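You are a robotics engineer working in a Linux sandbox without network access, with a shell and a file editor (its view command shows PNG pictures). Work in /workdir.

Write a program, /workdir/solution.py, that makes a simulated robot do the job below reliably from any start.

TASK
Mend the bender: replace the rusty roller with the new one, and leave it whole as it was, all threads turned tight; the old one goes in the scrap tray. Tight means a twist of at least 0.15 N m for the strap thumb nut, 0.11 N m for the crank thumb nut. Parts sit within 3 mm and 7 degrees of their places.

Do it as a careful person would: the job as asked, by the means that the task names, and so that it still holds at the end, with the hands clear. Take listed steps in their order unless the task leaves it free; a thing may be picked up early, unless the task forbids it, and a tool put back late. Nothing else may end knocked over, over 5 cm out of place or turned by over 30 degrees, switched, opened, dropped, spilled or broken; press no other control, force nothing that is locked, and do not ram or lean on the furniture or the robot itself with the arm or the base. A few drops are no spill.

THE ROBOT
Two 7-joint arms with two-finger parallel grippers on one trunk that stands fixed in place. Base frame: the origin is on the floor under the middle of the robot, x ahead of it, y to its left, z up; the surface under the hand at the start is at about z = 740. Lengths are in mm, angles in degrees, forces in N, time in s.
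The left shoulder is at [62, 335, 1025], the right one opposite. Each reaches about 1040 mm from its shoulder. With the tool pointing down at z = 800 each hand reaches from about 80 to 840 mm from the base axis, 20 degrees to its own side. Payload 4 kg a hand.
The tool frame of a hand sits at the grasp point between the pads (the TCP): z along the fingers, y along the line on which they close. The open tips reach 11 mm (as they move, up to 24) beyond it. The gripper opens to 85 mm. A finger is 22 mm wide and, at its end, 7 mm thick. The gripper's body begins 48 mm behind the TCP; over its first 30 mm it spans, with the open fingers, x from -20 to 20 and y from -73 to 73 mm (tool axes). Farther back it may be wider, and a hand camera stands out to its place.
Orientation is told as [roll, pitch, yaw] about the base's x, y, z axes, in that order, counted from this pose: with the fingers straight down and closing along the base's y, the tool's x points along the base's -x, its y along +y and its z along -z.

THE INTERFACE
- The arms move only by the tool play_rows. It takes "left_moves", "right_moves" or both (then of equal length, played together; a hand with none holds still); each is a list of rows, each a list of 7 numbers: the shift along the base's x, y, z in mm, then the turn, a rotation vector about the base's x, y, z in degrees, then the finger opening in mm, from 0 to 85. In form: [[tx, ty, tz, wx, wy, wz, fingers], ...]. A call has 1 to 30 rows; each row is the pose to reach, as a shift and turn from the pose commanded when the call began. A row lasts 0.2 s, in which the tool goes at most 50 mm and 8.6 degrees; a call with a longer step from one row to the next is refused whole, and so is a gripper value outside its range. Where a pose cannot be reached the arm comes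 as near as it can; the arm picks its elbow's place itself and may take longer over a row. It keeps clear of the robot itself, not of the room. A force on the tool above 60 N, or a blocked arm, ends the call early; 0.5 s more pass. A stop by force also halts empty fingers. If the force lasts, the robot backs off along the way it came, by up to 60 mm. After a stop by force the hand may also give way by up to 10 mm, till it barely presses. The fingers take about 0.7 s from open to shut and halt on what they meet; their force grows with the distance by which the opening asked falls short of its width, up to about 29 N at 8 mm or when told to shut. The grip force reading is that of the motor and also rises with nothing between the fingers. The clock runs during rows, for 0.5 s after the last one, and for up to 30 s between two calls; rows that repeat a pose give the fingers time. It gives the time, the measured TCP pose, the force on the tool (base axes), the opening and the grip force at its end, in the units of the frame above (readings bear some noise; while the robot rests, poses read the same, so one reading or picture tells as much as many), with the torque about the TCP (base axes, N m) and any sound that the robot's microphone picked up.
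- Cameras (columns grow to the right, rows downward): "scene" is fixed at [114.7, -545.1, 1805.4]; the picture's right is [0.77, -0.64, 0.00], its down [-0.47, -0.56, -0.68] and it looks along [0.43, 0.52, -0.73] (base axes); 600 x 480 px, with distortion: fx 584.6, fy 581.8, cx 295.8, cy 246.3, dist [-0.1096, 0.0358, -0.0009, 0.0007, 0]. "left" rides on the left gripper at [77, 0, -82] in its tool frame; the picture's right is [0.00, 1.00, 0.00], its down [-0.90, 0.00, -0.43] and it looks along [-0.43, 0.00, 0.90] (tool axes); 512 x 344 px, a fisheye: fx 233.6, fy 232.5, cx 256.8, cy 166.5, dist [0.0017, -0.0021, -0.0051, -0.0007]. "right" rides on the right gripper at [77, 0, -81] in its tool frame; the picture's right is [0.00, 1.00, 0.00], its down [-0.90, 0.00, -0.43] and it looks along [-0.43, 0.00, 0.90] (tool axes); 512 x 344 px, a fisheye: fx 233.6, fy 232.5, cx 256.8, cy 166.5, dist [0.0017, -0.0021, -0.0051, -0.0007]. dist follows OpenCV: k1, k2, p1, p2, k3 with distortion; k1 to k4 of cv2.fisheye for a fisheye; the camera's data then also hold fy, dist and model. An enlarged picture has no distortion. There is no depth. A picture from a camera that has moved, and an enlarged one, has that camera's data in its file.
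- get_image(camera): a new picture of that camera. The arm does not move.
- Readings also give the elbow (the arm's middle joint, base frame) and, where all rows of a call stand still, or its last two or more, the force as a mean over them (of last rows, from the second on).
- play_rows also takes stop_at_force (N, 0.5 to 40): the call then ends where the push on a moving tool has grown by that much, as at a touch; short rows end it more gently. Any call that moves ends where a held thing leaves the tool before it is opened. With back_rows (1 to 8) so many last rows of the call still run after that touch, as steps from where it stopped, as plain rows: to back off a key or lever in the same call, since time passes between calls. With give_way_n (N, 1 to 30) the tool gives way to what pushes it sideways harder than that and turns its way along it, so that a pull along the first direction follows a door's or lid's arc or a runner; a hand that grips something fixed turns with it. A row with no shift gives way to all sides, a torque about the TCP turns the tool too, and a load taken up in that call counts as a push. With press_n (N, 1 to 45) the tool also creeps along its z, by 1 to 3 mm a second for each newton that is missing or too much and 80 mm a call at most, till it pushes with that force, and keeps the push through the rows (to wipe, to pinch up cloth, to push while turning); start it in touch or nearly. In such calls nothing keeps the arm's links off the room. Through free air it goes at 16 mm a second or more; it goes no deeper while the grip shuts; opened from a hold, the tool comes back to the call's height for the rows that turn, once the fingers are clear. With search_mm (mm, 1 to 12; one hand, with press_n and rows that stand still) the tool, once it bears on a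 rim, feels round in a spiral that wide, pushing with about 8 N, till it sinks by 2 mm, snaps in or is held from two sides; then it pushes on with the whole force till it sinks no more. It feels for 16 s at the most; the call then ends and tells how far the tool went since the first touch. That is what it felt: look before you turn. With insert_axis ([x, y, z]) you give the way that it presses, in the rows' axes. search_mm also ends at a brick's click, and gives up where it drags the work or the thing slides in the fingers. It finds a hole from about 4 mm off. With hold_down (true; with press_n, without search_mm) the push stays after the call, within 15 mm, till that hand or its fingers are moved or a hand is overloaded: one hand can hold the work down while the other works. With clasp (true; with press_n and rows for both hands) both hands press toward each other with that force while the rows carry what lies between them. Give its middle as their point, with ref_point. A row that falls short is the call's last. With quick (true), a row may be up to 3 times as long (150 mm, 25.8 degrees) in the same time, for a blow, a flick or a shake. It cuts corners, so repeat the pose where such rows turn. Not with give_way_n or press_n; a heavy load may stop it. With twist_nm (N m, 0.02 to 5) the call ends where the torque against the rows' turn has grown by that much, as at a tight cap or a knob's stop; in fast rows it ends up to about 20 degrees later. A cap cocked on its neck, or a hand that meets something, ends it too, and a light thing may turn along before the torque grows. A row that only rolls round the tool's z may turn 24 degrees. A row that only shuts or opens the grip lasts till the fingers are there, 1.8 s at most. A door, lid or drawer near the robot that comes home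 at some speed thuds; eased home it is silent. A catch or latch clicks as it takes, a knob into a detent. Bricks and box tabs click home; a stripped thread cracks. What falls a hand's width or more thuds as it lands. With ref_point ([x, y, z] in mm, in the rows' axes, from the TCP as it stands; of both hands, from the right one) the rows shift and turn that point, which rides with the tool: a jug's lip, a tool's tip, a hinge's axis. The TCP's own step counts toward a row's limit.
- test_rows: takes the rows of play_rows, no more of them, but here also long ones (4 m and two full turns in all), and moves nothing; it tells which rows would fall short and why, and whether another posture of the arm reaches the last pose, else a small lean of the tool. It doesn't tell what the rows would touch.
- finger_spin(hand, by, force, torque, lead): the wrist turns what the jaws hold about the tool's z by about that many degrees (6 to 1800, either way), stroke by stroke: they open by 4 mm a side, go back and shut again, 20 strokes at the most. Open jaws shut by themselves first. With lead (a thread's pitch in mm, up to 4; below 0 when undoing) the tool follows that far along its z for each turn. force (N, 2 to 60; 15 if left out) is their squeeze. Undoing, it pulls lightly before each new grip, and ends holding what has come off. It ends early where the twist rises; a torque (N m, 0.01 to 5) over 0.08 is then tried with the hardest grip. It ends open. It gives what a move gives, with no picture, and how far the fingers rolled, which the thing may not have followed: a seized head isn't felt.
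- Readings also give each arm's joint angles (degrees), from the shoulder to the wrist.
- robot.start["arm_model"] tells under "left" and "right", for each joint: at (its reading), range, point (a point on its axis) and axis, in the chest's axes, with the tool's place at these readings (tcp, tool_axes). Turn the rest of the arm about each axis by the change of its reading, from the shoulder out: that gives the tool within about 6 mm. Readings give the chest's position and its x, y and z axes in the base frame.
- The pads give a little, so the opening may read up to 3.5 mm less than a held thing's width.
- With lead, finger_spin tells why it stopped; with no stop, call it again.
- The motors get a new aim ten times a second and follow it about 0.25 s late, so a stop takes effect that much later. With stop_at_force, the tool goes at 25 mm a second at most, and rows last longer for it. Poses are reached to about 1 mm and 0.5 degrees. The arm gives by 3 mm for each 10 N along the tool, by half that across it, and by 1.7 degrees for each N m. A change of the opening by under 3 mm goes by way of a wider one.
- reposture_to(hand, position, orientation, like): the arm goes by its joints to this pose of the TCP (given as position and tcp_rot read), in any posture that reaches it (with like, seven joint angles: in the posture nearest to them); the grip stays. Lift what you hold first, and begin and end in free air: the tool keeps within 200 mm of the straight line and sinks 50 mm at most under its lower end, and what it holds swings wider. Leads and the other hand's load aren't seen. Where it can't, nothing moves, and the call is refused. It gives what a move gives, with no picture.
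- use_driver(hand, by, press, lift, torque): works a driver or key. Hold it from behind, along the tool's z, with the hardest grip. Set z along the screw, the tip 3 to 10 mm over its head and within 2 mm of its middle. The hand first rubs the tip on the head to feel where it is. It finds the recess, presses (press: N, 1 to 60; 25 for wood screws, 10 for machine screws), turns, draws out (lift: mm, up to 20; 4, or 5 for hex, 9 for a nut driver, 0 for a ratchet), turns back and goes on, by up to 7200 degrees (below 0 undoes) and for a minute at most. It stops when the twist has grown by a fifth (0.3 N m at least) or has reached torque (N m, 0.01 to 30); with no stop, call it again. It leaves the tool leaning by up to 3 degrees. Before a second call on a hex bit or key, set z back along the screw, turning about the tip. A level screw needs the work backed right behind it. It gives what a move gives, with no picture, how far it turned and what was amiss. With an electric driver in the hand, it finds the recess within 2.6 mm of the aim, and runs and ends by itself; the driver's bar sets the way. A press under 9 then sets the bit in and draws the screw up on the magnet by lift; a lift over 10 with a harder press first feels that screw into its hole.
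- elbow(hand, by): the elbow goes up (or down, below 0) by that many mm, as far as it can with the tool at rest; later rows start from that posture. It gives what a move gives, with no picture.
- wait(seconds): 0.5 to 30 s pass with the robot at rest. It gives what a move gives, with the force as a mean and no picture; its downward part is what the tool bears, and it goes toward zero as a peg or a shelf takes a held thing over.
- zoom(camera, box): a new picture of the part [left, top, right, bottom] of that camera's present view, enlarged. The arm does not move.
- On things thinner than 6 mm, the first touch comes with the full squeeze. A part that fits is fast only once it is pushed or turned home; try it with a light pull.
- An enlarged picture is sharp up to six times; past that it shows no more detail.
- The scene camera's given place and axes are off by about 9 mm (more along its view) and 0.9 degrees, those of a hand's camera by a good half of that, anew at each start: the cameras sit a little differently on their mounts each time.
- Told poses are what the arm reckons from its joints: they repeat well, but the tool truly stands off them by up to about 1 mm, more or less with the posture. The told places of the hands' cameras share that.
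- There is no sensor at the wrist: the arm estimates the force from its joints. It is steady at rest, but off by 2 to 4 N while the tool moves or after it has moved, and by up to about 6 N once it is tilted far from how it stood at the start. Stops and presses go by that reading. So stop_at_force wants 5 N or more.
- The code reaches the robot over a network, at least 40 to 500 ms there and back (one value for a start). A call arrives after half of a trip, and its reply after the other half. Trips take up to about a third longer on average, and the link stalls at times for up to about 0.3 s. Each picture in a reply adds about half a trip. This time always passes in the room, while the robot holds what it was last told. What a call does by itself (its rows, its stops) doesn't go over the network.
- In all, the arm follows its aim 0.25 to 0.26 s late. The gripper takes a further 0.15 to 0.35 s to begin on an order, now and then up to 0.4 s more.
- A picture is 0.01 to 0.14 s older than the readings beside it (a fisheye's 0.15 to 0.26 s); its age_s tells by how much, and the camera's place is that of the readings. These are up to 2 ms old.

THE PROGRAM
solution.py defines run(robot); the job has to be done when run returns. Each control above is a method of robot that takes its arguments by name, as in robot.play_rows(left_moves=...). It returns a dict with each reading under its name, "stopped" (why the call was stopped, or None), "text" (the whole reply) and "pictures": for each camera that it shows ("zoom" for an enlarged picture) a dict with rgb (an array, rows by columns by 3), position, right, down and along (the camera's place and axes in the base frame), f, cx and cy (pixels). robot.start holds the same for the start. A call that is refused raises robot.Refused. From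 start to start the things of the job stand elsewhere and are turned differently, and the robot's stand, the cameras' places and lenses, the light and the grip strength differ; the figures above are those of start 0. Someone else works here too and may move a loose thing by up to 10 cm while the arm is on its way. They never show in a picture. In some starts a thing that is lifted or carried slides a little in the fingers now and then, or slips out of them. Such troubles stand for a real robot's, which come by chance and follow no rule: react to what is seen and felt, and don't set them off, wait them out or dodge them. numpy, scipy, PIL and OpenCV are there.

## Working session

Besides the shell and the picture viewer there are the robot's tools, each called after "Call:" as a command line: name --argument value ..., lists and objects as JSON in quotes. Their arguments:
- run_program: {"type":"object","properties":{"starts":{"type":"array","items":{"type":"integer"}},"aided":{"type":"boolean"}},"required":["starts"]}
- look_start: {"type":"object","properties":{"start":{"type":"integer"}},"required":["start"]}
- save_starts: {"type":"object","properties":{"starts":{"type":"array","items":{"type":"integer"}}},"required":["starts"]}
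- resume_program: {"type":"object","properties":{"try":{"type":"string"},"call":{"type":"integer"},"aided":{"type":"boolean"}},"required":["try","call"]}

Start 0 reads:
t: 0.0
left_position: [466.5, 396.2, 1027.9]
left_tcp_rot: [-0.1, 0.0, 0.0]
left_ft_force: [0.0, 0.0, 0.0]
left_torque: [0.0, 0.0, 0.0]
left_grip_width: 85.1
left_grip_force: 0.0
left_joint angles: [22.7, 17.8, 43.4, 93.0, -12.7, 74.3, -157.2]
left_elbow: [185.0, 284.9, 1424.0]
right_position: [373.9, -41.6, 1129.7]
right_tcp_rot: [-0.1, -0.1, 0.0]
right_ft_force: [0.0, 0.0, 0.0]
right_torque: [0.0, 0.0, 0.0]
right_grip_width: 85.1
right_grip_force: 0.1
right_joint angles: [39.4, 15.6, -4.4, 72.9, 1.3, 91.6, 136.4]
right_elbow: [151.0, -263.1, 1429.9]
chest position: [0.0, -0.0, 1024.6]
chest axes: [[1.0, 0.0004, 0.0], [-0.0004, 1.0, 0.0], [0.0, 0.0, 1.0]]
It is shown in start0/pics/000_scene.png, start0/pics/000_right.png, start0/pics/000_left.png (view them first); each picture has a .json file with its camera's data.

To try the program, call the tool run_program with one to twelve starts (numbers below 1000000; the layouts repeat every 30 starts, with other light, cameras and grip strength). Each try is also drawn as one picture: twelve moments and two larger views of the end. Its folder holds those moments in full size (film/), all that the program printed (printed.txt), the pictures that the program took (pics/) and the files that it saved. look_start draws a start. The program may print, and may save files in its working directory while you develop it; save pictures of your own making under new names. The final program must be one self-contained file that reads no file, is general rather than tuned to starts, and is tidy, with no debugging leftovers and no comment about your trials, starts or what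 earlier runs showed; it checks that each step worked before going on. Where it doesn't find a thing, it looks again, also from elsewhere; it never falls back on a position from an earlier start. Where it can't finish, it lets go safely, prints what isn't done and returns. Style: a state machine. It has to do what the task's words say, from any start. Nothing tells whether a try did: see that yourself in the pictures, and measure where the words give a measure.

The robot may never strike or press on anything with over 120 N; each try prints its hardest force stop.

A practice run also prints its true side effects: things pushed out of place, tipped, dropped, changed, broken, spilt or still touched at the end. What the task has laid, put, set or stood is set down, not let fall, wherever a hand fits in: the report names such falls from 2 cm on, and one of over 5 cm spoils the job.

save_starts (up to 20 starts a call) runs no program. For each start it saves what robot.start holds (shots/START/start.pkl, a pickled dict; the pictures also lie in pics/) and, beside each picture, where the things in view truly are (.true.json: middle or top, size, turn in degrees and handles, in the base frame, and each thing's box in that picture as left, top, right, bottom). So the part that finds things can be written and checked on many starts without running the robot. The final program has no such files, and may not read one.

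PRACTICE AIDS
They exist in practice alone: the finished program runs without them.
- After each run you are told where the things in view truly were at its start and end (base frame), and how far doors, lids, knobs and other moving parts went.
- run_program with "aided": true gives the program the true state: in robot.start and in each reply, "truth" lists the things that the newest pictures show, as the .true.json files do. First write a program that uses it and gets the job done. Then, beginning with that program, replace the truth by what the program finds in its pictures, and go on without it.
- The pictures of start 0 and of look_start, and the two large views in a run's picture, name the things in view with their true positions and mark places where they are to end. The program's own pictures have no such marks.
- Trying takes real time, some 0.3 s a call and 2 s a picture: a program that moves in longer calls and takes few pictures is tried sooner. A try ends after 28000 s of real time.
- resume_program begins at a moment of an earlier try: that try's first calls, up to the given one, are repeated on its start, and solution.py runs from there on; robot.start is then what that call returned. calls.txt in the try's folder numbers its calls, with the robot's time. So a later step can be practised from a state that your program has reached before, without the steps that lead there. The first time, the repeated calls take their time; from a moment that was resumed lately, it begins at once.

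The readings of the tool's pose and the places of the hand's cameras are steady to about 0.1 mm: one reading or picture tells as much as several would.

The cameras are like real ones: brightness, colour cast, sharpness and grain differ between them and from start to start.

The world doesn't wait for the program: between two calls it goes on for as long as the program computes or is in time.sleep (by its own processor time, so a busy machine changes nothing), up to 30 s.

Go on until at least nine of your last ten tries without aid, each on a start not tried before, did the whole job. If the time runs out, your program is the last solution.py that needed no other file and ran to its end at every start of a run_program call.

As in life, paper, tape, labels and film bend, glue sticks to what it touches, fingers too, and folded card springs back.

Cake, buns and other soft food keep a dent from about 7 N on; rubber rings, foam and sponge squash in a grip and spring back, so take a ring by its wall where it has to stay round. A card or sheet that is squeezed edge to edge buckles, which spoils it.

```bash
cd /workdir; ls -laR . | head -50; cat start0/pics/*.json; nproc; python3 -V; python3 -c "import cv2, scipy, numpy; print(cv2.__version__, scipy.__version__, numpy.__version__)"
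```

```text
.:
total 16
drwxr-xr-x  4 agent agent 4096 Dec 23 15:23 .
drwxr-xr-x 22 root  root  4096 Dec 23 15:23 ..
drwxr-xr-x  2 agent agent 4096 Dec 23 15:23 pics
drwxr-xr-x  3 agent agent 4096 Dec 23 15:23 start0

./pics:
total 8
drwxr-xr-x 2 agent agent 4096 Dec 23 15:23 .
drwxr-xr-x 4 agent agent 4096 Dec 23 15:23 ..

./start0:
total 12
drwxr-xr-x 3 agent agent 4096 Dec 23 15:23 .
drwxr-xr-x 4 agent agent 4096 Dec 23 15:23 ..
drwxr-xr-x 2 agent agent 4096 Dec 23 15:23 pics

./start0/pics:
total 1028
drwxr-xr-x 2 agent agent   4096 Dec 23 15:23 .
drwxr-xr-x 3 agent agent   4096 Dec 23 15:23 ..
-rw-r--r-- 1 agent agent    273 Jan  1  1970 000_left.json
-rw-r--r-- 1 agent agent 289097 Jan  1  1970 000_left.png
-rw-r--r-- 1 agent agent    272 Jan  1  1970 000_right.json
-rw-r--r-- 1 agent agent 269376 Jan  1  1970 000_right.png
-rw-r--r-- 1 agent agent    276 Jan  1  1970 000_scene.json
-rw-r--r-- 1 agent agent 470754 Jan  1  1970 000_scene.png
{"position": [390.2, 395.0, 1109.2], "right": [-0.0011, 1.0, -0.0019], "down": [0.9026, 0.0018, 0.4304], "along": [0.4304, -0.0013, -0.9026], "f": 233.6, "cx": 256.8, "cy": 166.5, "fy": 232.5, "dist": [0.0017, -0.0021, -0.0051, -0.0007], "model": "fisheye", "age_s": 0.238}{"position": [296.6, -41.6, 1210.6], "right": [0.0003, 1.0, -0.0016], "down": [0.9019, 0.0004, 0.4318], "along": [0.4318, -0.0015, -0.9019], "f": 233.6, "cx": 256.8, "cy": 166.5, "fy": 232.5, "dist": [0.0017, -0.0021, -0.0051, -0.0007], "model": "fisheye", "age_s": 0.214}{"position": [114.7, -545.1, 1805.4], "right": [0.7709, -0.6369, 0.0], "down": [-0.4667, -0.5649, -0.6805], "along": [0.4334, 0.5246, -0.7327], "f": 584.6, "cx": 295.8, "cy": 246.3, "fy": 581.8, "dist": [-0.1096, 0.0358, -0.0009, 0.0007, 0], "model": "radial", "age_s": 0.105}2
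Python 3.13.15
4.12.0 1.16.1 2.3.5
```

View /workdir/start0/pics/000_scene.png

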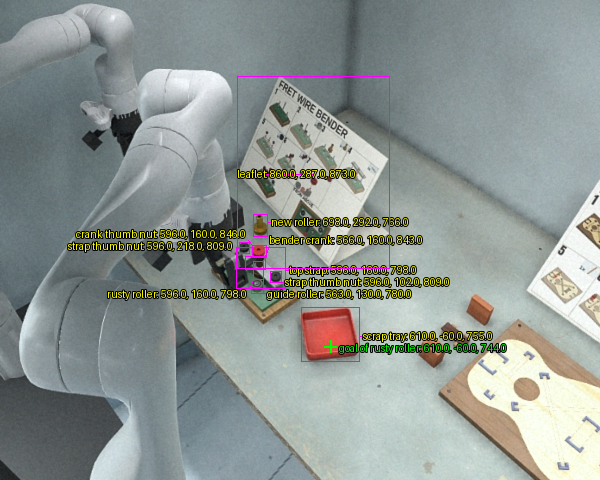

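View /workdir/start0/pics/000_right.png

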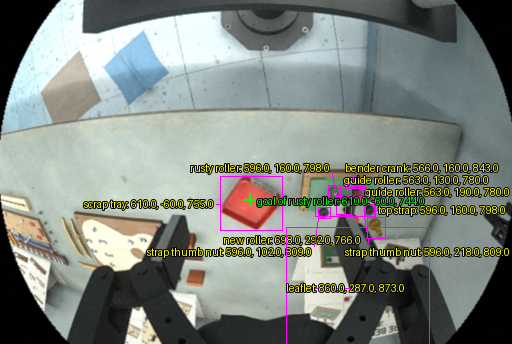

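View /workdir/start0/pics/000_left.png

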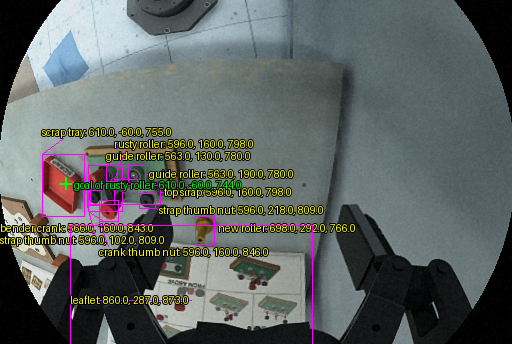

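Call:
save_starts --starts '[0,1,2,3,4,5,6,7,8,9,10,11,12,13,14,15,16,17,18,19]'

```text
shots/0: start.pkl, pics/000_scene.true.json, pics/000_right.true.json, pics/000_left.true.json
shots/1: start.pkl, pics/000_scene.true.json, pics/000_right.true.json, pics/000_left.true.json
shots/2: start.pkl, pics/000_scene.true.json, pics/000_right.true.json, pics/000_left.true.json
shots/3: start.pkl, pics/000_scene.true.json, pics/000_right.true.json, pics/000_left.true.json
shots/4: start.pkl, pics/000_scene.true.json, pics/000_right.true.json, pics/000_left.true.json
shots/5: start.pkl, pics/000_scene.true.json, pics/000_right.true.json, pics/000_left.true.json
shots/6: start.pkl, pics/000_scene.true.json, pics/000_right.true.json, pics/000_left.true.json
shots/7: start.pkl, pics/000_scene.true.json, pics/000_right.true.json, pics/000_left.true.json
shots/8: start.pkl, pics/000_scene.true.json, pics/000_right.true.json, pics/000_left.true.json
shots/9: start.pkl, pics/000_scene.true.json, pics/000_right.true.json, pics/000_left.true.json
shots/10: start.pkl, pics/000_scene.true.json, pics/000_right.true.json, pics/000_left.true.json
shots/11: start.pkl, pics/000_scene.true.json, pics/000_right.true.json, pics/000_left.true.json
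shots/12: start.pkl, pics/000_scene.true.json, pics/000_right.true.json, pics/000_left.true.json
shots/13: start.pkl, pics/000_scene.true.json, pics/000_right.true.json, pics/000_left.true.json
shots/14: start.pkl, pics/000_scene.true.json, pics/000_right.true.json, pics/000_left.true.json
shots/15: start.pkl, pics/000_scene.true.json, pics/000_right.true.json, pics/000_left.true.json
shots/16: start.pkl, pics/000_scene.true.json, pics/000_right.true.json, pics/000_left.true.json
shots/17: start.pkl, pics/000_scene.true.json, pics/000_right.true.json, pics/000_left.true.json
shots/18: start.pkl, pics/000_scene.true.json, pics/000_right.true.json, pics/000_left.true.json
shots/19: start.pkl, pics/000_scene.true.json, pics/000_right.true.json, pics/000_left.true.json
```

Call:
look_start --start 1

```text
t: 0.0
left_position: [456.3, 294.7, 1047.5]
left_tcp_rot: [0.0, 0.0, 0.0]
left_ft_force: [0.0, 0.0, 0.0]
left_torque: [0.0, 0.0, 0.0]
left_grip_width: 85.1
left_grip_force: 0.1
left_joint angles: [-20.9, 15.8, -33.8, 90.6, 8.9, 76.3, 166.0]
left_elbow: [162.0, 375.9, 1431.2]
right_position: [448.9, -99.7, 1078.0]
right_tcp_rot: [-0.1, 0.1, -0.1]
right_ft_force: [0.0, 0.0, 0.0]
right_torque: [0.0, 0.0, 0.0]
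right_grip_width: 85.1
right_grip_force: 0.0
right_joint angles: [15.8, 21.1, -22.3, 76.1, 7.9, 84.4, 142.5]
right_elbow: [205.0, -295.1, 1417.9]
chest position: [-0.1, 0.1, 1025.0]
chest axes: [[1.0, 0.0, 0.0], [0.0, 1.0, 0.0], [0.0, 0.0, 1.0]]
pictures: runs/002_start1/pics/000_scene.png, runs/002_start1/pics/000_right.png, runs/002_start1/pics/000_left.png
```

```bash
cd /workdir; cat shots/0/pics/000_left.true.json; echo; python3 -c "
import pickle
s=pickle.load(open('shots/0/start.pkl','rb'))
for k,v in s.items():
    if k=='pictures':
        for c,p in v.items(): print(c,{a:(b if a!='rgb' else b.shape) for a,b in p.items()})
    else: print(k,v)
"; ls -R shots/0 runs
```

```text
{"time_s": 0.0, "things": [{"name": "guide roller", "centre": [563.0, 190.0, 780.0], "size": [26.0, 26.0, 16.0], "yaw": -90.0, "tilt": 0, "foot_top_z": [772.0, 788.0], "box": [128, 165, 145, 182]}, {"name": "guide roller", "centre": [563.0, 130.0, 780.0], "size": [26.0, 26.0, 16.0], "yaw": -90.0, "tilt": 0, "foot_top_z": [772.0, 788.0], "box": [106, 165, 117, 181]}, {"name": "new roller", "centre": [698.0, 292.0, 766.0], "size": [36.0, 36.0, 52.0], "yaw": 3.0, "tilt": 0, "foot_top_z": [740.0, 792.0], "box": [195, 216, 214, 244]}, {"name": "top strap", "centre": [596.0, 160.0, 798.0], "size": [142.0, 30.0, 8.0], "yaw": -90.0, "tilt": 0, "foot_top_z": [794.0, 802.0], "box": [90, 185, 160, 204]}, {"name": "bender crank", "centre": [566.0, 160.0, 843.0], "size": [83.0, 24.0, 40.0], "yaw": 180.0, "tilt": 1, "foot_top_z": [822.0, 864.0], "box": [88, 165, 122, 211]}, {"name": "strap thumb nut", "centre": [596.0, 218.0, 809.0], "size": [25.0, 25.0, 15.0], "yaw": -90.0, "tilt": 0, "foot_top_z": [802.0, 817.0], "box": [139, 193, 155, 208]}, {"name": "strap thumb nut", "centre": [596.0, 102.0, 809.0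], "size": [25.0, 25.0, 15.0], "yaw": -90.0, "tilt": 0, "foot_top_z": [802.0, 817.0], "box": [87, 190, 101, 205]}, {"name": "crank thumb nut", "centre": [596.0, 160.0, 846.0], "size": [30.0, 30.0, 15.0], "yaw": -90.0, "tilt": 0, "foot_top_z": [838.0, 853.0], "box": [99, 200, 118, 221]}, {"name": "rusty roller", "centre": [596.0, 160.0, 798.0], "size": [36.0, 36.0, 52.0], "yaw": -90.0, "tilt": 0, "foot_top_z": [772.0, 824.0], "box": [114, 179, 137, 204]}, {"name": "tray", "top": [610.0, -60.0, 744.0], "size": [104.0, 104.0], "yaw": -123.0}, {"name": "scrap tray", "centre": [610.0, -60.0, 755.0], "size": [110.0, 110.0, 30.0], "yaw": -123.0, "tilt": 0, "foot_top_z": [740.0, 770.0], "box": [42, 154, 84, 216]}, {"name": "leaflet", "centre": [860.0, 287.0, 873.0], "size": [420.0, 193.0, 265.0], "yaw": -95.0, "tilt": 0, "foot_top_z": [740.0, 1005.0], "box": [70, 225, 312, 380]}]}
stopped None
text t: 0.0
left_position: [466.5, 396.2, 1027.9]
left_tcp_rot: [-0.1, 0.0, 0.0]
left_ft_force: [0.0, 0.0, 0.0]
left_torque: [0.0, 0.0, 0.0]
left_grip_width: 85.1
left_grip_force: 0.0
left_joint angles: [22.7, 17.8, 43.4, 93.0, -12.7, 74.3, -157.2]
left_elbow: [185.0, 284.9, 1424.0]
right_position: [373.9, -41.6, 1129.7]
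right_tcp_rot: [-0.1, -0.1, 0.0]
right_ft_force: [0.0, 0.0, 0.0]
right_torque: [0.0, 0.0, 0.0]
right_grip_width: 85.1
right_grip_force: 0.1
right_joint angles: [39.4, 15.6, -4.4, 72.9, 1.3, 91.6, 136.4]
right_elbow: [151.0, -263.1, 1429.9]
chest position: [0.0, -0.0, 1024.6]
chest axes: [[1.0, 0.0004, 0.0], [-0.0004, 1.0, 0.0], [0.0, 0.0, 1.0]]
t 0.0
left_position [466.5, 396.2, 1027.9]
left_tcp_rot [-0.1, 0.0, 0.0]
left_ft_force [0.0, 0.0, 0.0]
left_torque [0.0, 0.0, 0.0]
left_grip_width 85.1
left_grip_force 0.0
left_joint angles [22.7, 17.8, 43.4, 93.0, -12.7, 74.3, -157.2]
left_elbow [185.0, 284.9, 1424.0]
right_position [373.9, -41.6, 1129.7]
right_tcp_rot [-0.1, -0.1, 0.0]
right_ft_force [0.0, 0.0, 0.0]
right_torque [0.0, 0.0, 0.0]
right_grip_width 85.1
right_grip_force 0.1
right_joint angles [39.4, 15.6, -4.4, 72.9, 1.3, 91.6, 136.4]
right_elbow [151.0, -263.1, 1429.9]
chest position [0.0, -0.0, 1024.6]
chest axes [[1.0, 0.0004, 0.0], [-0.0004, 1.0, 0.0], [0.0, 0.0, 1.0]]
scene {'position': array([ 114.7, -545.1, 1805.4]), 'right': array([ 0.7709, -0.6369,  0.    ]), 'down': array([-0.4667, -0.5649, -0.6805]), 'along': array([ 0.4334,  0.5246, -0.7327]), 'f': 584.6, 'cx': 295.8, 'cy': 246.3, 'fy': 581.8, 'dist': array([-0.1096,  0.0358, -0.0009,  0.0007,  0.    ]), 'model': 'radial', 'age_s': 0.105, 'rgb': (480, 600, 3)}
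right {'position': array([ 296.6,  -41.6, 1210.6]), 'right': array([ 3.0e-04,  1.0e+00, -1.6e-03]), 'down': array([9.019e-01, 4.000e-04, 4.318e-01]), 'along': array([ 0.4318, -0.0015, -0.9019]), 'f': 233.6, 'cx': 256.8, 'cy': 166.5, 'fy': 232.5, 'dist': array([ 0.0017, -0.0021, -0.0051, -0.0007]), 'model': 'fisheye', 'age_s': 0.214, 'rgb': (344, 512, 3)}
left {'position': array([ 390.2,  395. , 1109.2]), 'right': array([-0.0011,  1.    , -0.0019]), 'down': array([0.9026, 0.0018, 0.4304]), 'along': array([ 0.4304, -0.0013, -0.9026]), 'f': 233.6, 'cx': 256.8, 'cy': 166.5, 'fy': 232.5, 'dist': array([ 0.0017, -0.0021, -0.0051, -0.0007]), 'model': 'fisheye', 'age_s': 0.238, 'rgb': (344, 512, 3)}
arm_model {'left': {'at': [22.69, 17.84, 43.44, 92.96, -12.72, 74.26, -157.17], 'range': [[-175.0, 175.0], [-126.0, 126.0], [-175.0, 175.0], [2.0, 145.0], [-175.0, 175.0], [-117.0, 117.0], [-175.0, 175.0]], 'point': [[60.0, 330.0, -128.4], [62.1, 335.0, 0.0], [124.0, 316.0, 200.3], [185.5, 285.2, 399.2], [372.5, 357.2, 341.3], [466.5, 396.6, 312.5], [466.7, 396.2, 145.1]], 'axis': [[0.0, 0.0, -1.0], [0.3858, 0.9226, 0.0], [0.2827, -0.1182, 0.9519], [-0.3238, 0.9224, 0.2107], [0.8871, 0.3734, -0.2714], [-0.3883, 0.9215, -0.0013], [0.0003, -0.0012, -1.0]], 'slides': [False, False, False, False, False, False, False], 'tcp': [466.7, 396.0, 3.0], 'tool_axes': [[-1.0, -0.0004, -0.0003], [-0.0004, 1.0, -0.0012], [0.0003, -0.0012, -1.0]]}, 'right': {'at': [39.36, 15.58, -4.4, 72.86, 1.29, 91.57, 136.38], 'range': [[-175.0, 175.0], [-126.0, 126.0], [-175.0, 175.0], [2.0, 145.0], [-175.0, 175.0], [-117.0, 117.0], [-175.0, 175.0]], 'point': [[60.0, -330.0, -128.4], [63.4, -334.2, 0.0], [111.1, -303.3, 202.7], [150.4, -262.8, 405.4], [297.0, -114.6, 411.4], [373.5, -41.5, 414.4], [373.7, -41.5,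 246.9]], 'axis': [[0.0, 0.0, 1.0], [-0.6343, 0.7731, 0.0], [-0.2076, -0.1703, -0.9633], [-0.6896, 0.7239, 0.0206], [-0.7242, -0.689, -0.028], [-0.6893, 0.7245, -0.0019], [-0.0018, 0.001, 1.0]], 'slides': [False, False, False, False, False, False, False], 'tcp': [374.0, -41.6, 104.9], 'tool_axes': [[-1.0, 0.0008, -0.0018], [0.0008, 1.0, -0.001], [0.0018, -0.001, -1.0]]}}
runs:
002_start1

runs/002_start1:
pics

runs/002_start1/pics:
000_left.json
000_left.png
000_right.json
000_right.png
000_scene.json
000_scene.png

shots/0:
pics
start.pkl

shots/0/pics:
000_left.json
000_left.png
000_left.true.json
000_right.json
000_right.png
000_right.true.json
000_scene.json
000_scene.png
000_scene.true.json
```

Call:
save_starts --starts '[20,21,22,23,24,25,26,27,28,29]'

```text
shots/20: start.pkl, pics/000_scene.true.json, pics/000_right.true.json, pics/000_left.true.json
shots/21: start.pkl, pics/000_scene.true.json, pics/000_right.true.json, pics/000_left.true.json
shots/22: start.pkl, pics/000_scene.true.json, pics/000_right.true.json, pics/000_left.true.json
shots/23: start.pkl, pics/000_scene.true.json, pics/000_right.true.json, pics/000_left.true.json
shots/24: start.pkl, pics/000_scene.true.json, pics/000_right.true.json, pics/000_left.true.json
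shots/25: start.pkl, pics/000_scene.true.json, pics/000_right.true.json, pics/000_left.true.json
shots/26: start.pkl, pics/000_scene.true.json, pics/000_right.true.json, pics/000_left.true.json
shots/27: start.pkl, pics/000_scene.true.json, pics/000_right.true.json, pics/000_left.true.json
shots/28: start.pkl, pics/000_scene.true.json, pics/000_right.true.json, pics/000_left.true.json
shots/29: start.pkl, pics/000_scene.true.json, pics/000_right.true.json, pics/000_left.true.json
```

```bash
cd /workdir; mkdir -p dev; cat > dev/tab.py <<'E'
import json,pickle,numpy as np
for s in range(30):
    th={}
    for c in ['scene','left','right']:
        for t in json.load(open(f'shots/{s}/pics/000_{c}.true.json'))['things']:
            th[(t['name'],tuple(t.get('centre',t.get('top'))))]=t
    st=pickle.load(open(f'shots/{s}/start.pkl','rb'))
    print('---',s,st['left_position'],st['right_position'],st['pictures']['scene']['position'])
    print('  '+'; '.join(f"{n} {[int(v) for v in c]} y{t['yaw']:.0f}"+(f" {[int(v) for v in t['size']]}" if s<30 and n in('bender crank','top strap','rusty roller','scrap tray') else '') for (n,c),t in sorted(th.items()) if n not in('tray',)))
E
python3 dev/tab.py
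cat > dev/mont.py <<'E'
import pickle,numpy as np,cv2
for k in range(0,30,6):
    ims=[pickle.load(open(f'shots/{s}/start.pkl','rb'))['pictures']['scene']['rgb'] for s in range(k,k+6)]
    m=np.vstack([np.hstack(ims[:3]),np.hstack(ims[3:])])
    cv2.imwrite(f'dev/m{k}.png',m[:,:,::-1])
E
python3 dev/mont.py
```

```text
--- 0 [466.5, 396.2, 1027.9] [373.9, -41.6, 1129.7] [ 114.7 -545.1 1805.4]
  bender crank [566, 160, 843] y180 [83, 24, 40]; crank thumb nut [596, 160, 846] y-90; guide roller [563, 130, 780] y-90; guide roller [563, 190, 780] y-90; leaflet [860, 287, 873] y-95; new roller [698, 292, 766] y3; rusty roller [596, 160, 798] y-90 [36, 36, 52]; scrap tray [610, -60, 755] y-123 [110, 110, 30]; strap thumb nut [596, 102, 809] y-90; strap thumb nut [596, 218, 809] y-90; top strap [596, 160, 798] y-90 [142, 30, 8]
--- 1 [456.3, 294.7, 1047.5] [448.9, -99.7, 1078.0] [ 291.4 -579.5 1422.9]
  bender crank [516, 110, 843] y180 [83, 24, 40]; crank thumb nut [546, 110, 846] y-90; guide roller [514, 80, 780] y-90; guide roller [514, 140, 780] y-90; new roller [417, 27, 766] y1; rusty roller [546, 110, 798] y-90 [36, 36, 52]; scrap tray [598, -91, 755] y-71 [110, 110, 30]; strap thumb nut [546, 52, 809] y-90; strap thumb nut [546, 168, 809] y-90; top strap [546, 110, 798] y-90 [142, 30, 8]; ukulele neck block [688, -290, 766] y-90
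--- 2 [458.5, 291.6, 1070.8] [369.4, -71.8, 1131.4] [ 204.7 -802.2 1609.6]
  bender crank [566, 110, 843] y180 [83, 24, 40]; crank thumb nut [596, 110, 846] y-90; guide roller [563, 80, 780] y-90; guide roller [563, 140, 780] y-90; new roller [721, 333, 766] y-163; rusty roller [596, 110, 798] y-90 [36, 36, 52]; strap thumb nut [596, 52, 809] y-90; strap thumb nut [596, 168, 809] y-90; top strap [596, 110, 798] y-90 [142, 30, 8]
--- 3 [462.3, 284.9, 1039.9] [454.1, -75.2, 1051.4] [ 446.8 -487.6 1518.9]
  bender crank [516, 160, 843] y180 [83, 24, 40]; crank thumb nut [546, 160, 846] y-90; guide roller [513, 130, 780] y-90; guide roller [513, 190, 780] y-90; new roller [407, 132, 766] y27; rusty roller [546, 160, 798] y-90 [36, 36, 52]; scrap tray [643, -79, 755] y-93 [110, 110, 30]; strap thumb nut [546, 102, 809] y-90; strap thumb nut [546, 218, 809] y-90; top strap [546, 160, 798] y-90 [142, 30, 8]; ukulele neck block [688, -240, 766] y-90
--- 4 [481.8, 400.8, 1078.1] [375.0, -30.7, 1092.6] [ 140.  -706.9 1656.8]
  bender crank [516, 160, 843] y180 [83, 24, 40]; crank thumb nut [546, 160, 846] y-90; guide roller [514, 130, 780] y-90; guide roller [514, 190, 780] y-90; new roller [621, 337, 766] y-89; rusty roller [546, 160, 798] y-90 [36, 36, 52]; scrap tray [606, -75, 755] y-74 [110, 110, 30]; strap thumb nut [546, 102, 809] y-90; strap thumb nut [546, 218, 809] y-90; top strap [546, 160, 798] y-90 [142, 30, 8]
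--- 5 [457.8, 292.7, 1070.3] [449.5, -96.4, 1059.5] [ 285.8 -882.4 1533.3]
  bender crank [466, 110, 843] y180 [83, 24, 40]; crank thumb nut [496, 110, 846] y-90; guide roller [463, 80, 780] y-90; guide roller [463, 140, 780] y-90; new roller [570, 209, 766] y-7; rusty roller [496, 110, 798] y-90 [36, 36, 52]; scrap tray [623, -56, 755] y-115 [110, 110, 30]; strap thumb nut [496, 52, 809] y-90; strap thumb nut [496, 168, 809] y-90; top strap [496, 110, 798] y-90 [142, 30, 8]; ukulele neck block [638, -290, 766] y-90
--- 6 [462.9, 284.5, 1064.6] [438.2, -139.7, 1124.5] [-118.6 -332.1 1234.5]
  bender crank [566, 110, 843] y180 [83, 24, 40]; crank thumb nut [596, 110, 846] y-90; guide roller [564, 80, 780] y-90; guide roller [564, 140, 780] y-90; leaflet [841, 227, 873] y-101; new roller [642, 265, 766] y95; rusty roller [596, 110, 798] y-90 [36, 36, 52]; scrap tray [654, -130, 755] y-107 [110, 110, 30]; strap thumb nut [596, 52, 809] y-90; strap thumb nut [596, 168, 809] y-90; top strap [596, 110, 798] y-90 [142, 30, 8]
--- 7 [476.8, 407.9, 1086.5] [453.4, -72.7, 1114.8] [ 493.8 -778.2 1650.6]
  bender crank [566, 160, 843] y180 [83, 24, 40]; crank thumb nut [596, 160, 846] y-90; guide roller [564, 130, 780] y-90; guide roller [564, 190, 780] y-90; new roller [618, 424, 766] y56; rusty roller [596, 160, 798] y-90 [36, 36, 52]; scrap tray [680, -84, 755] y-80 [110, 110, 30]; strap thumb nut [596, 102, 809] y-90; strap thumb nut [596, 218, 809] y-90; top strap [596, 160, 798] y-90 [142, 30, 8]
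--- 8 [453.2, 433.5, 1079.0] [373.9, -39.4, 1103.4] [ 450.5 -428.7 1424.1]
  bender crank [616, 210, 843] y180 [83, 24, 40]; crank thumb nut [646, 210, 846] y-90; guide roller [613, 180, 780] y-90; guide roller [613, 240, 780] y-90; new roller [593, 495, 766] y-70; rusty roller [646, 210, 798] y-90 [36, 36, 52]; strap thumb nut [646, 152, 809] y-90; strap thumb nut [646, 268, 809] y-90; top strap [646, 210, 798] y-90 [142, 30, 8]
--- 9 [439.3, 447.0, 1062.2] [375.5, -27.7, 1113.8] [ 192.   243.7 1782.3]
  bender crank [416, 160, 843] y180 [83, 24, 40]; crank thumb nut [446, 160, 846] y-90; guide roller [414, 130, 780] y-90; guide roller [414, 190, 780] y-90; leaflet [719, 269, 873] y-94; new roller [302, 299, 766] y144; rusty roller [446, 160, 798] y-90 [36, 36, 52]; scrap tray [480, -50, 755] y-83 [110, 110, 30]; strap thumb nut [446, 102, 809] y-90; strap thumb nut [446, 218, 809] y-90; top strap [446, 160, 798] y-90 [142, 30, 8]
--- 10 [408.8, 438.9, 1134.6] [376.2, 6.8, 1043.4] [ 119.5   20.4 1737.2]
  bender crank [466, 210, 843] y180 [83, 24, 40]; crank thumb nut [496, 210, 846] y-90; guide roller [463, 180, 780] y-90; guide roller [463, 240, 780] y-90; leaflet [698, 310, 873] y-88; new roller [378, 136, 766] y-51; rusty roller [496, 210, 798] y-90 [36, 36, 52]; scrap tray [551, -20, 755] y-98 [110, 110, 30]; strap thumb nut [496, 152, 809] y-90; strap thumb nut [496, 268, 809] y-90; top strap [496, 210, 798] y-90 [142, 30, 8]; ukulele neck block [638, -190, 766] y-90
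--- 11 [445.4, 311.9, 1111.7] [447.8, -101.2, 1036.7] [ 360.6 -399.4 1531.2]
  bender crank [616, 110, 843] y180 [83, 24, 40]; crank thumb nut [646, 110, 846] y-90; guide roller [614, 80, 780] y-90; guide roller [614, 140, 780] y-90; new roller [797, 86, 766] y-113; rusty roller [646, 110, 798] y-90 [36, 36, 52]; scrap tray [725, -78, 755] y-88 [110, 110, 30]; strap thumb nut [646, 52, 809] y-90; strap thumb nut [646, 168, 809] y-90; top strap [646, 110, 798] y-90 [142, 30, 8]
--- 12 [380.1, 259.1, 1124.8] [375.1, -36.0, 1061.2] [ 208.6  177.5 1745.4]
  bender crank [516, 160, 843] y180 [83, 24, 40]; crank thumb nut [546, 160, 846] y-90; guide roller [513, 130, 780] y-90; guide roller [513, 190, 780] y-90; new roller [418, 244, 766] y-50; rusty roller [546, 160, 798] y-90 [36, 36, 52]; scrap tray [606, -93, 755] y-60 [110, 110, 30]; strap thumb nut [546, 102, 809] y-90; strap thumb nut [546, 218, 809] y-90; top strap [546, 160, 798] y-90 [142, 30, 8]
--- 13 [457.8, 292.4, 1100.7] [439.4, -137.3, 1112.9] [ 151.8 -214.9 1622.4]
  bender crank [516, 110, 843] y180 [83, 24, 40]; crank thumb nut [546, 110, 846] y-90; guide roller [514, 80, 780] y-90; guide roller [514, 140, 780] y-90; new roller [644, 44, 766] y-77; rusty roller [546, 110, 798] y-90 [36, 36, 52]; scrap tray [651, -108, 755] y-89 [110, 110, 30]; strap thumb nut [546, 52, 809] y-90; strap thumb nut [546, 168, 809] y-90; top strap [546, 110, 798] y-90 [142, 30, 8]
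--- 14 [448.8, 437.6, 1030.7] [376.1, -7.2, 1080.2] [ 180.7 -675.7 1572.2]
  bender crank [516, 210, 843] y180 [83, 24, 40]; crank thumb nut [546, 210, 846] y-90; guide roller [513, 180, 780] y-90; guide roller [513, 240, 780] y-90; new roller [591, 377, 766] y31; rusty roller [546, 210, 798] y-90 [36, 36, 52]; strap thumb nut [546, 152, 809] y-90; strap thumb nut [546, 268, 809] y-90; top strap [546, 210, 798] y-90 [142, 30, 8]
--- 15 [510.5, 328.6, 1090.1] [428.7, -167.0, 1069.4] [ 163.7 -299.8 1593. ]
  bender crank [516, 110, 843] y180 [83, 24, 40]; crank thumb nut [546, 110, 846] y-90; guide roller [513, 80, 780] y-90; guide roller [513, 140, 780] y-90; leaflet [839, 228, 873] y-98; new roller [531, -77, 766] y-145; rusty roller [546, 110, 798] y-90 [36, 36, 52]; scrap tray [640, -61, 755] y-88 [110, 110, 30]; strap thumb nut [546, 52, 809] y-90; strap thumb nut [546, 168, 809] y-90; top strap [546, 110, 798] y-90 [142, 30, 8]; ukulele neck block [688, -290, 766] y-90
--- 16 [383.7, 252.9, 1112.6] [373.7, -40.8, 1093.1] [ 247.6 -394.3 1486.5]
  bender crank [516, 110, 843] y180 [83, 24, 40]; crank thumb nut [546, 110, 846] y-90; guide roller [514, 80, 780] y-90; guide roller [514, 140, 780] y-90; new roller [588, 284, 766] y79; rusty roller [546, 110, 798] y-90 [36, 36, 52]; scrap tray [615, -52, 755] y-68 [110, 110, 30]; strap thumb nut [546, 52, 809] y-90; strap thumb nut [546, 168, 809] y-90; top strap [546, 110, 798] y-90 [142, 30, 8]
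--- 17 [377.8, 261.8, 1134.6] [448.9, -98.5, 1072.0] [ 233.   134.4 1706.2]
  bender crank [516, 110, 843] y180 [83, 24, 40]; crank thumb nut [546, 110, 846] y-90; guide roller [514, 80, 780] y-90; guide roller [514, 140, 780] y-90; new roller [512, -38, 766] y123; rusty roller [546, 110, 798] y-90 [36, 36, 52]; scrap tray [652, 22, 755] y-93 [110, 110, 30]; strap thumb nut [546, 52, 809] y-90; strap thumb nut [546, 168, 809] y-90; top strap [546, 110, 798] y-90 [142, 30, 8]; ukulele neck block [688, -290, 766] y-90
--- 18 [386.6, 248.1, 1126.0] [440.8, -131.3, 1116.2] [ 360.3 -461.  1456.5]
  bender crank [616, 110, 843] y180 [83, 24, 40]; crank thumb nut [646, 110, 846] y-90; guide roller [613, 80, 780] y-90; guide roller [613, 140, 780] y-90; new roller [716, 113, 766] y-10; rusty roller [646, 110, 798] y-90 [36, 36, 52]; strap thumb nut [646, 52, 809] y-90; strap thumb nut [646, 168, 809] y-90; top strap [646, 110, 798] y-90 [142, 30, 8]
--- 19 [523.2, 374.2, 1095.6] [454.5, -67.9, 1026.7] [-144.6 -302.8 1177. ]
  bender crank [466, 160, 843] y180 [83, 24, 40]; bridge plate [718, -240, 751] y-90; bridge plate rest [718, -240, 744] y-90; crank thumb nut [496, 160, 846] y-90; guide roller [464, 130, 780] y-90; guide roller [464, 190, 780] y-90; new roller [494, 6, 766] y-59; rusty roller [496, 160, 798] y-90 [36, 36, 52]; scrap tray [609, -42, 755] y-78 [110, 110, 30]; strap thumb nut [496, 102, 809] y-90; strap thumb nut [496, 218, 809] y-90; top strap [496, 160, 798] y-90 [142, 30, 8]; ukulele neck block [638, -240, 766] y-90
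--- 20 [446.5, 310.1, 1080.2] [442.4, -125.7, 1088.7] [ 357.5  286.6 1739.3]
  bender crank [516, 110, 843] y180 [83, 24, 40]; crank thumb nut [546, 110, 846] y-90; guide roller [514, 80, 780] y-90; guide roller [514, 140, 780] y-90; new roller [469, 262, 766] y99; rusty roller [546, 110, 798] y-90 [36, 36, 52]; scrap tray [613, -97, 755] y-89 [110, 110, 30]; strap thumb nut [546, 52, 809] y-90; strap thumb nut [546, 168, 809] y-90; top strap [546, 110, 798] y-90 [142, 30, 8]; ukulele neck block [688, -290, 766] y-90
--- 21 [441.1, 317.2, 1118.5] [446.4, -109.6, 1086.0] [ 158.8 -750.8 1570.9]
  bender crank [616, 160, 843] y180 [83, 24, 40]; crank thumb nut [646, 160, 846] y-90; guide roller [614, 130, 780] y-90; guide roller [614, 190, 780] y-90; new roller [563, 350, 766] y165; rusty roller [646, 160, 798] y-90 [36, 36, 52]; scrap tray [662, -27, 755] y-96 [110, 110, 30]; strap thumb nut [646, 102, 809] y-90; strap thumb nut [646, 218, 809] y-90; top strap [646, 160, 798] y-90 [142, 30, 8]
--- 22 [452.6, 302.1, 1081.3] [375.3, -26.2, 1053.3] [ 205.6 -573.9 1374. ]
  bender crank [466, 160, 843] y180 [83, 24, 40]; crank thumb nut [496, 160, 846] y-90; guide roller [464, 130, 780] y-90; guide roller [464, 190, 780] y-90; new roller [352, 180, 766] y96; rusty roller [496, 160, 798] y-90 [36, 36, 52]; scrap tray [494, -70, 755] y-109 [110, 110, 30]; strap thumb nut [496, 102, 809] y-90; strap thumb nut [496, 218, 809] y-90; top strap [496, 160, 798] y-90 [142, 30, 8]; ukulele neck block [638, -240, 766] y-90
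--- 23 [442.8, 314.9, 1098.2] [453.9, -73.7, 1061.2] [  60.5 -703.  1503.1]
  bender crank [616, 210, 843] y180 [83, 24, 40]; crank thumb nut [646, 210, 846] y-90; guide roller [613, 180, 780] y-90; guide roller [613, 240, 780] y-90; new roller [733, 121, 766] y21; rusty roller [646, 210, 798] y-90 [36, 36, 52]; scrap tray [644, -3, 755] y-63 [110, 110, 30]; strap thumb nut [646, 152, 809] y-90; strap thumb nut [646, 268, 809] y-90; top strap [646, 210, 798] y-90 [142, 30, 8]
--- 24 [498.6, 379.4, 1097.2] [447.9, -104.8, 1039.9] [ 456.5   21.2 1740.3]
  bender crank [616, 210, 843] y180 [83, 24, 40]; crank thumb nut [646, 210, 846] y-90; guide roller [614, 180, 780] y-90; guide roller [614, 240, 780] y-90; new roller [820, 198, 766] y112; rusty roller [646, 210, 798] y-90 [36, 36, 52]; scrap tray [723, 37, 755] y-58 [110, 110, 30]; strap thumb nut [646, 152, 809] y-90; strap thumb nut [646, 268, 809] y-90; top strap [646, 210, 798] y-90 [142, 30, 8]; ukulele neck block [788, -190, 766] y-90
--- 25 [479.5, 405.2, 1065.3] [453.9, -69.1, 1074.5] [-118.3 -248.3 1366.9]
  bender crank [416, 160, 843] y180 [83, 24, 40]; bridge plate [668, -240, 751] y-90; bridge plate rest [668, -240, 744] y-90; crank thumb nut [446, 160, 846] y-90; guide roller [414, 130, 780] y-90; guide roller [414, 190, 780] y-90; leaflet [764, 170, 873] y-102; new roller [578, 137, 766] y-75; rusty roller [446, 160, 798] y-90 [36, 36, 52]; scrap tray [471, -42, 755] y-109 [110, 110, 30]; strap thumb nut [446, 102, 809] y-90; strap thumb nut [446, 218, 809] y-90; top strap [446, 160, 798] y-90 [142, 30, 8]; ukulele neck block [588, -240, 766] y-90
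--- 26 [471.2, 270.0, 1056.5] [433.5, -153.3, 1072.0] [  42.3 -319.  1547.3]
  bender crank [516, 110, 843] y180 [83, 24, 40]; crank thumb nut [546, 110, 846] y-90; guide roller [513, 80, 780] y-90; guide roller [513, 140, 780] y-90; leaflet [785, 228, 873] y-89; new roller [446, -101, 766] y-116; rusty roller [546, 110, 798] y-90 [36, 36, 52]; scrap tray [726, -66, 755] y-100 [110, 110, 30]; strap thumb nut [546, 52, 809] y-90; strap thumb nut [546, 168, 809] y-90; top strap [546, 110, 798] y-90 [142, 30, 8]; ukulele neck block [688, -290, 766] y-90
--- 27 [418.2, 191.1, 1127.8] [431.0, -160.4, 1118.7] [ 257.2 -529.5 1476.6]
  bender crank [516, 110, 843] y180 [83, 24, 40]; crank thumb nut [546, 110, 846] y-90; guide roller [513, 80, 780] y-90; guide roller [513, 140, 780] y-90; new roller [479, -48, 766] y12; rusty roller [546, 110, 798] y-90 [36, 36, 52]; scrap tray [613, -94, 755] y-96 [110, 110, 30]; strap thumb nut [546, 52, 809] y-90; strap thumb nut [546, 168, 809] y-90; top strap [546, 110, 798] y-90 [142, 30, 8]
--- 28 [492.7, 389.0, 1052.0] [368.4, -75.4, 1133.3] [ -85.2 -137.2 1918.8]
  bender crank [516, 210, 843] y180 [83, 24, 40]; crank thumb nut [546, 210, 846] y-90; guide roller [513, 180, 780] y-90; guide roller [513, 240, 780] y-90; new roller [507, 6, 766] y-51; rusty roller [546, 210, 798] y-90 [36, 36, 52]; strap thumb nut [546, 152, 809] y-90; strap thumb nut [546, 268, 809] y-90; top strap [546, 210, 798] y-90 [142, 30, 8]
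--- 29 [454.6, 450.8, 1060.6] [454.0, -72.3, 1073.5] [ 299.5   72.9 1763.4]
  bender crank [466, 160, 843] y180 [83, 24, 40]; bridge plate [718, -240, 751] y-90; crank thumb nut [496, 160, 846] y-90; guide roller [463, 130, 780] y-90; guide roller [463, 190, 780] y-90; new roller [414, 346, 766] y-158; rusty roller [496, 160, 798] y-90 [36, 36, 52]; scrap tray [589, -82, 755] y-123 [110, 110, 30]; strap thumb nut [496, 102, 809] y-90; strap thumb nut [496, 218, 809] y-90; top strap [496, 160, 798] y-90 [142, 30, 8]; ukulele neck block [638, -240, 766] y-90
```

View /workdir/dev/m0.png

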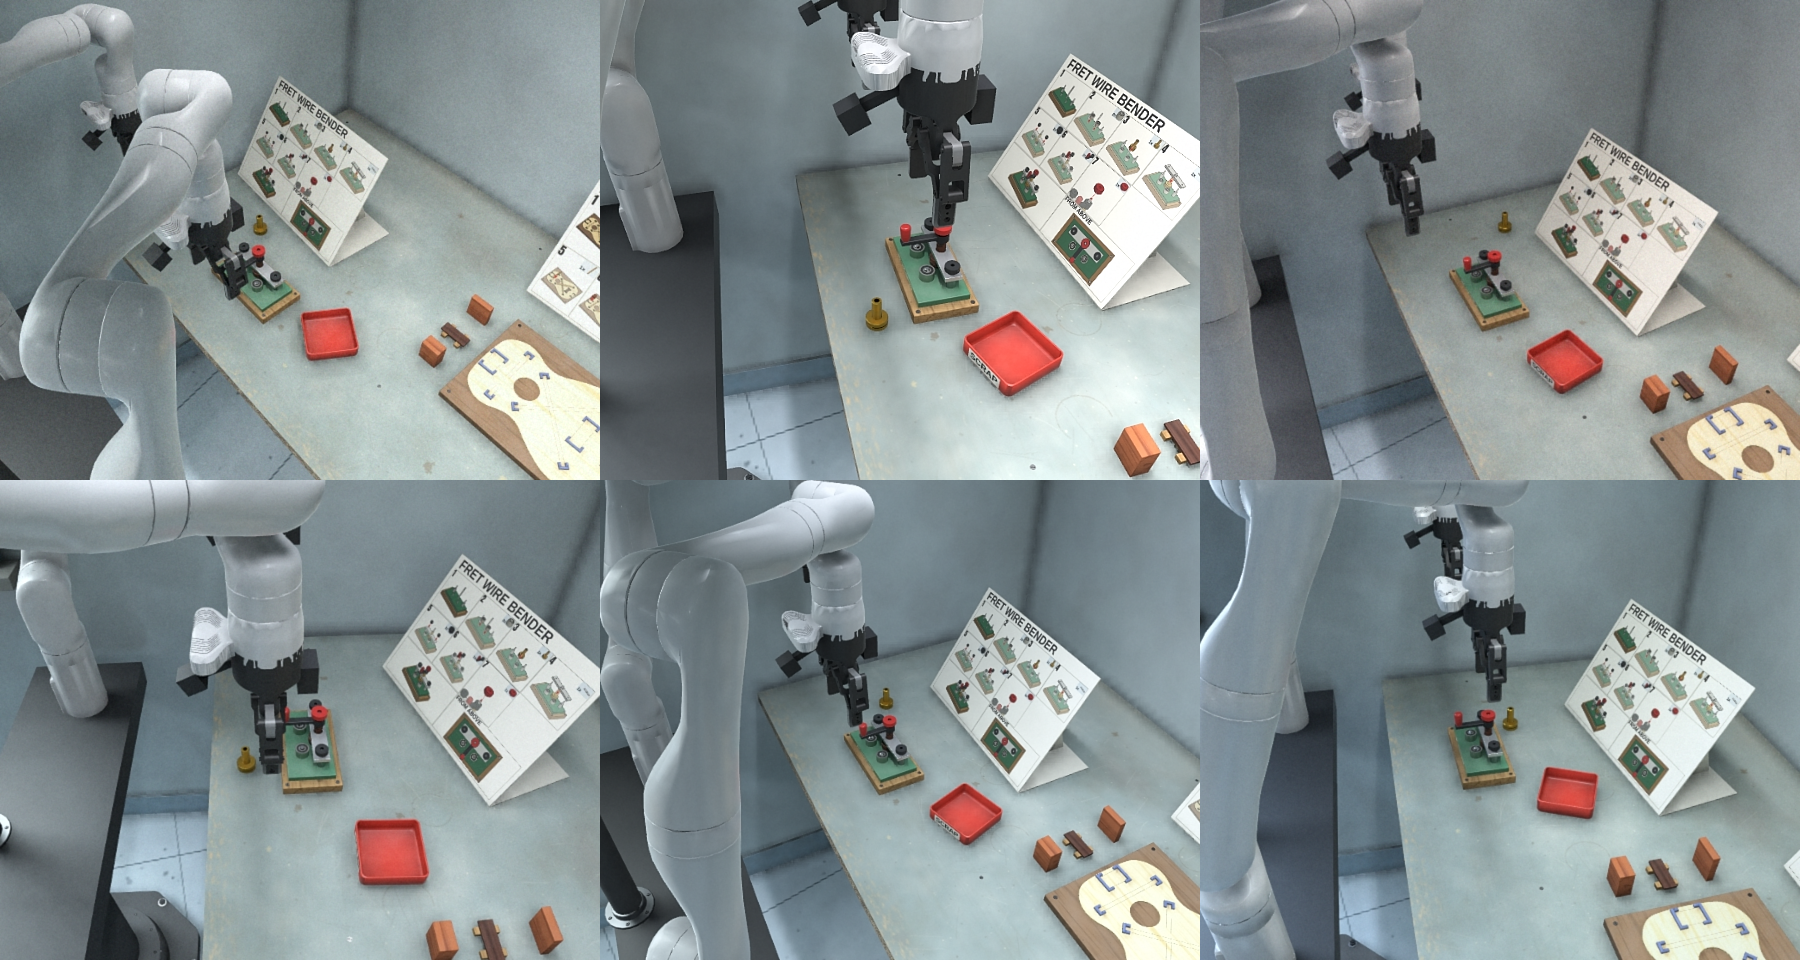

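```bash
cd /workdir; cat > dev/lib0.py <<'E'
import numpy as np, cv2
from scipy.spatial.transform import Rotation as Rot
R0=np.diag([-1.,1,-1])
class B:
    def __init__(s,robot):
        s.r=robot; s.last=robot.start
        s.pos={h:np.array(robot.start[h+'_position']) for h in('left','right')}
        s.rot={h:Rot.from_euler('xyz',robot.start[h+'_tcp_rot'],degrees=True) for h in('left','right')}
        s.w={h:85 for h in('left','right')}
    def go(s,h,p=None,rpy=None,w=None,step=45,**kw):
        p=s.pos[h] if p is None else np.array(p,float)
        R=s.rot[h] if rpy is None else Rot.from_euler('xyz',rpy,degrees=True)
        w=s.w[h] if w is None else w
        d=p-s.pos[h]; rv=(R*s.rot[h].inv()).as_rotvec(degrees=True)
        n=int(max(1,np.ceil(np.linalg.norm(d)/step),np.ceil(np.linalg.norm(rv)/8)))
        rows=[[*map(float,d*k/n),*map(float,rv*k/n),w] for k in range(1,n+1)]
        o=s.r.play_rows(**{h+'_moves':rows},**kw)
        s.pos[h]=p;s.rot[h]=R;s.w[h]=w;s.last=o
        if o['stopped']: s.pos[h]=np.array(o[h+'_position'])
        return o
E
cat dev/lib0.py > solution.py; cat >> solution.py <<'E'
def run(robot):
    b=B(robot)
    T={t['name']:t for t in robot.start['truth']}
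    print(robot.start['truth'])
    o=robot.zoom(camera='scene',box=[380,50,600,310]); print(o['text'])
    c=np.array(T['rusty roller']['centre'])
    o=b.go('right',[400,-300,1080]); print(o['text'], o.keys(), o['pictures'].keys())
    o=robot.zoom(camera='scene',box=[270,210,390,330])
    o=b.go('left',[c[0]+20,c[1],930]); print(o['text'])
    o=robot.get_image(camera='left')
    o=robot.zoom(camera='left',box=[170,80,340,250]);print(o['text'],{k:v for k,v in o['pictures']['zoom'].items() if k!='rgb'},o['pictures']['zoom']['rgb'].shape)
    o=b.go('left',[c[0]+60,c[1]+110,1000],[0,-50,0]); print(o['text'])
    o=robot.get_image(camera='left')
    o=robot.zoom(camera='left',box=[130,40,260,170])
    o=robot.zoom(camera='left',box=[250,40,380,170])
    o=robot.zoom(camera='left',box=[130,150,260,280])
    o=robot.zoom(camera='left',box=[250,150,380,280])
E
```

```text
(no output)
```

Call:
run_program --starts '[1]' --aided true

```text
start 1: the program ran to its end; ended at 9 s after 12 calls; force stops 0; side effects: none; picture: runs/004_start1/film.png
truly, at the start (base frame, mm): guide roller middle [514.0, 140.0, 780.0], turned -90.0 degrees; guide roller middle [514.0, 80.0, 780.0], turned -90.0 degrees; new roller middle [417.0, 27.0, 766.0], turned 1.0 degrees; top strap middle [546.0, 110.0, 798.0], turned -90.0 degrees; bender crank middle [516.0, 110.0, 843.0], turned 180.0 degrees; strap thumb nut middle [546.0, 168.0, 809.0], turned -90.0 degrees; strap thumb nut middle [546.0, 52.0, 809.0], turned -90.0 degrees; crank thumb nut middle [546.0, 110.0, 846.0], turned -90.0 degrees; rusty roller middle [546.0, 110.0, 798.0], turned -90.0 degrees; tray top [598.0, -91.0, 744.0], turned -71.0 degrees; scrap tray middle [598.0, -91.0, 755.0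], turned -71.0 degrees; ukulele neck block middle [688.0, -290.0, 766.0], turned -90.0 degrees
truly, at the end (base frame, mm): guide roller middle [514.0, 140.0, 780.0], turned -90.0 degrees; guide roller middle [514.0, 80.0, 780.0], turned -90.0 degrees; new roller middle [417.0, 27.0, 766.0], turned 1.0 degrees; top strap middle [546.0, 110.0, 798.0], turned -90.0 degrees; bender crank middle [516.0, 110.0, 843.0], turned 180.0 degrees; strap thumb nut middle [546.0, 168.0, 809.0], turned -90.0 degrees; strap thumb nut middle [546.0, 52.0, 809.0], turned -90.0 degrees; crank thumb nut middle [546.0, 110.0, 846.0], turned -90.0 degrees; rusty roller middle [546.0, 110.0, 798.0], turned -90.0 degrees; tray top [598.0, -91.0, 744.0], turned -71.0 degrees; leaflet middle [859.0, 183.0, 873.0], turned -84.0 degrees; scrap tray middle [598.0, -91.0, 755.0], turned -71.0 degrees; ukulele neck block middle [688.0, -290.0, 766.0], turned -90.0 degrees
grip_force: 0.1
right_joint angles: [-9.3, 4.8, -15.3, 95.3, 1.2, 80.1, 173.8]
right_elbow: [92.0, -341.0, 1444.0]
right joints allow a turn about the tool's z of: [350.0, 0.0]
chest position: [-0.1, 0.1, 1025.0]
chest axes: [[1.0, -0.0001, 0.0], [0.0001, 1.0, 0.0], [0.0, 0.0, 1.0]] dict_keys(['stopped', 'text', 't', 'left_position', 'left_tcp_rot', 'left_ft_force', 'left_torque', 'left_grip_width', 'left_grip_force', 'left_joint angles', 'left_elbow', 'right_position', 'right_tcp_rot', 'right_ft_force', 'right_torque', 'right_grip_width', 'right_grip_force', 'right_joint angles', 'right_elbow', "right joints allow a turn about the tool's z of", 'chest position', 'chest axes', 'truth', 'pictures']) dict_keys([])
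t: 4.7
left_position: [566.2, 110.7, 931.0]
left_tcp_rot: [0.0, 0.0, 0.0]
left_ft_force: [-1.3, -0.8, -0.2]
left_torque: [-0.03, -0.08, -0.07]
left_grip_width: 85.1
left_grip_force: 0.1
left_joint angles: [7.4, 41.7, -30.5, 72.7, 20.9, 70.9, 141.8]
left_elbow: [336.0, 300.0, 1341.1]
right_position: [399.7, -299.5, 1080.4]
right_tcp_rot: [0.0, 0.1, -0.1]
right_ft_force: [-2.5, 1.6, 0.2]
right_torque: [-0.29, -0.41, -0.21]
right_grip_width: 85.1
right_grip_force: 0.0
right_joint angles: [-9.1, 5.0, -15.3, 95.2, 1.3, 80.2, 173.5]
right_elbow: [92.9, -341.2, 1443.9]
left joints allow a turn about the tool's z of: [50.0, -360.0]
chest position: [-0.1, 0.1, 1025.0]
chest axes: [[1.0, 0.0, 0.0], [0.0, 1.0, 0.0], [0.0, 0.0, 1.0]]
2.72 times; it has an f, cx and cy of its own {'position': array([ 488.6,  110.6, 1012.6]), 'right': array([-4.e-04,  1.e+00, -7.e-04]), 'down': array([9.030e-01, 6.000e-04, 4.298e-01]), 'along': array([ 4.298e-01, -4.000e-04, -9.030e-01]), 'f': 635.8, 'cx': 261.8, 'cy': 260.7, 'age_s': 0.255} (512, 512, 3)
t: 8.2
left_position: [605.9, 220.3, 1000.3]
left_tcp_rot: [-0.2, -50.0, 0.2]
left_ft_force: [-0.1, -3.7, -0.7]
left_torque: [0.22, -0.37, 0.34]
left_grip_width: 85.1
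left_grip_force: 0.1
left_joint angles: [30.0, 15.7, 13.0, 121.8, 114.9, 12.2, 50.4]
left_elbow: [161.9, 276.8, 1430.0]
right_position: [399.9, -299.9, 1080.3]
right_tcp_rot: [0.0, 0.1, -0.1]
right_ft_force: [-0.4, 0.9, -0.4]
right_torque: [-0.06, -0.13, -0.01]
right_grip_width: 85.1
right_grip_force: 0.1
right_joint angles: [-9.1, 5.0, -15.3, 95.2, 1.3, 80.2, 173.6]
right_elbow: [94.2, -341.1, 1444.0]
left joints allow a turn about the tool's z of: [180.0, -240.0]
chest position: [-0.1, 0.1, 1025.0]
chest axes: [[1.0, 0.0, 0.0], [0.0, 1.0, 0.0], [0.0, 0.0, 1.0]]
```

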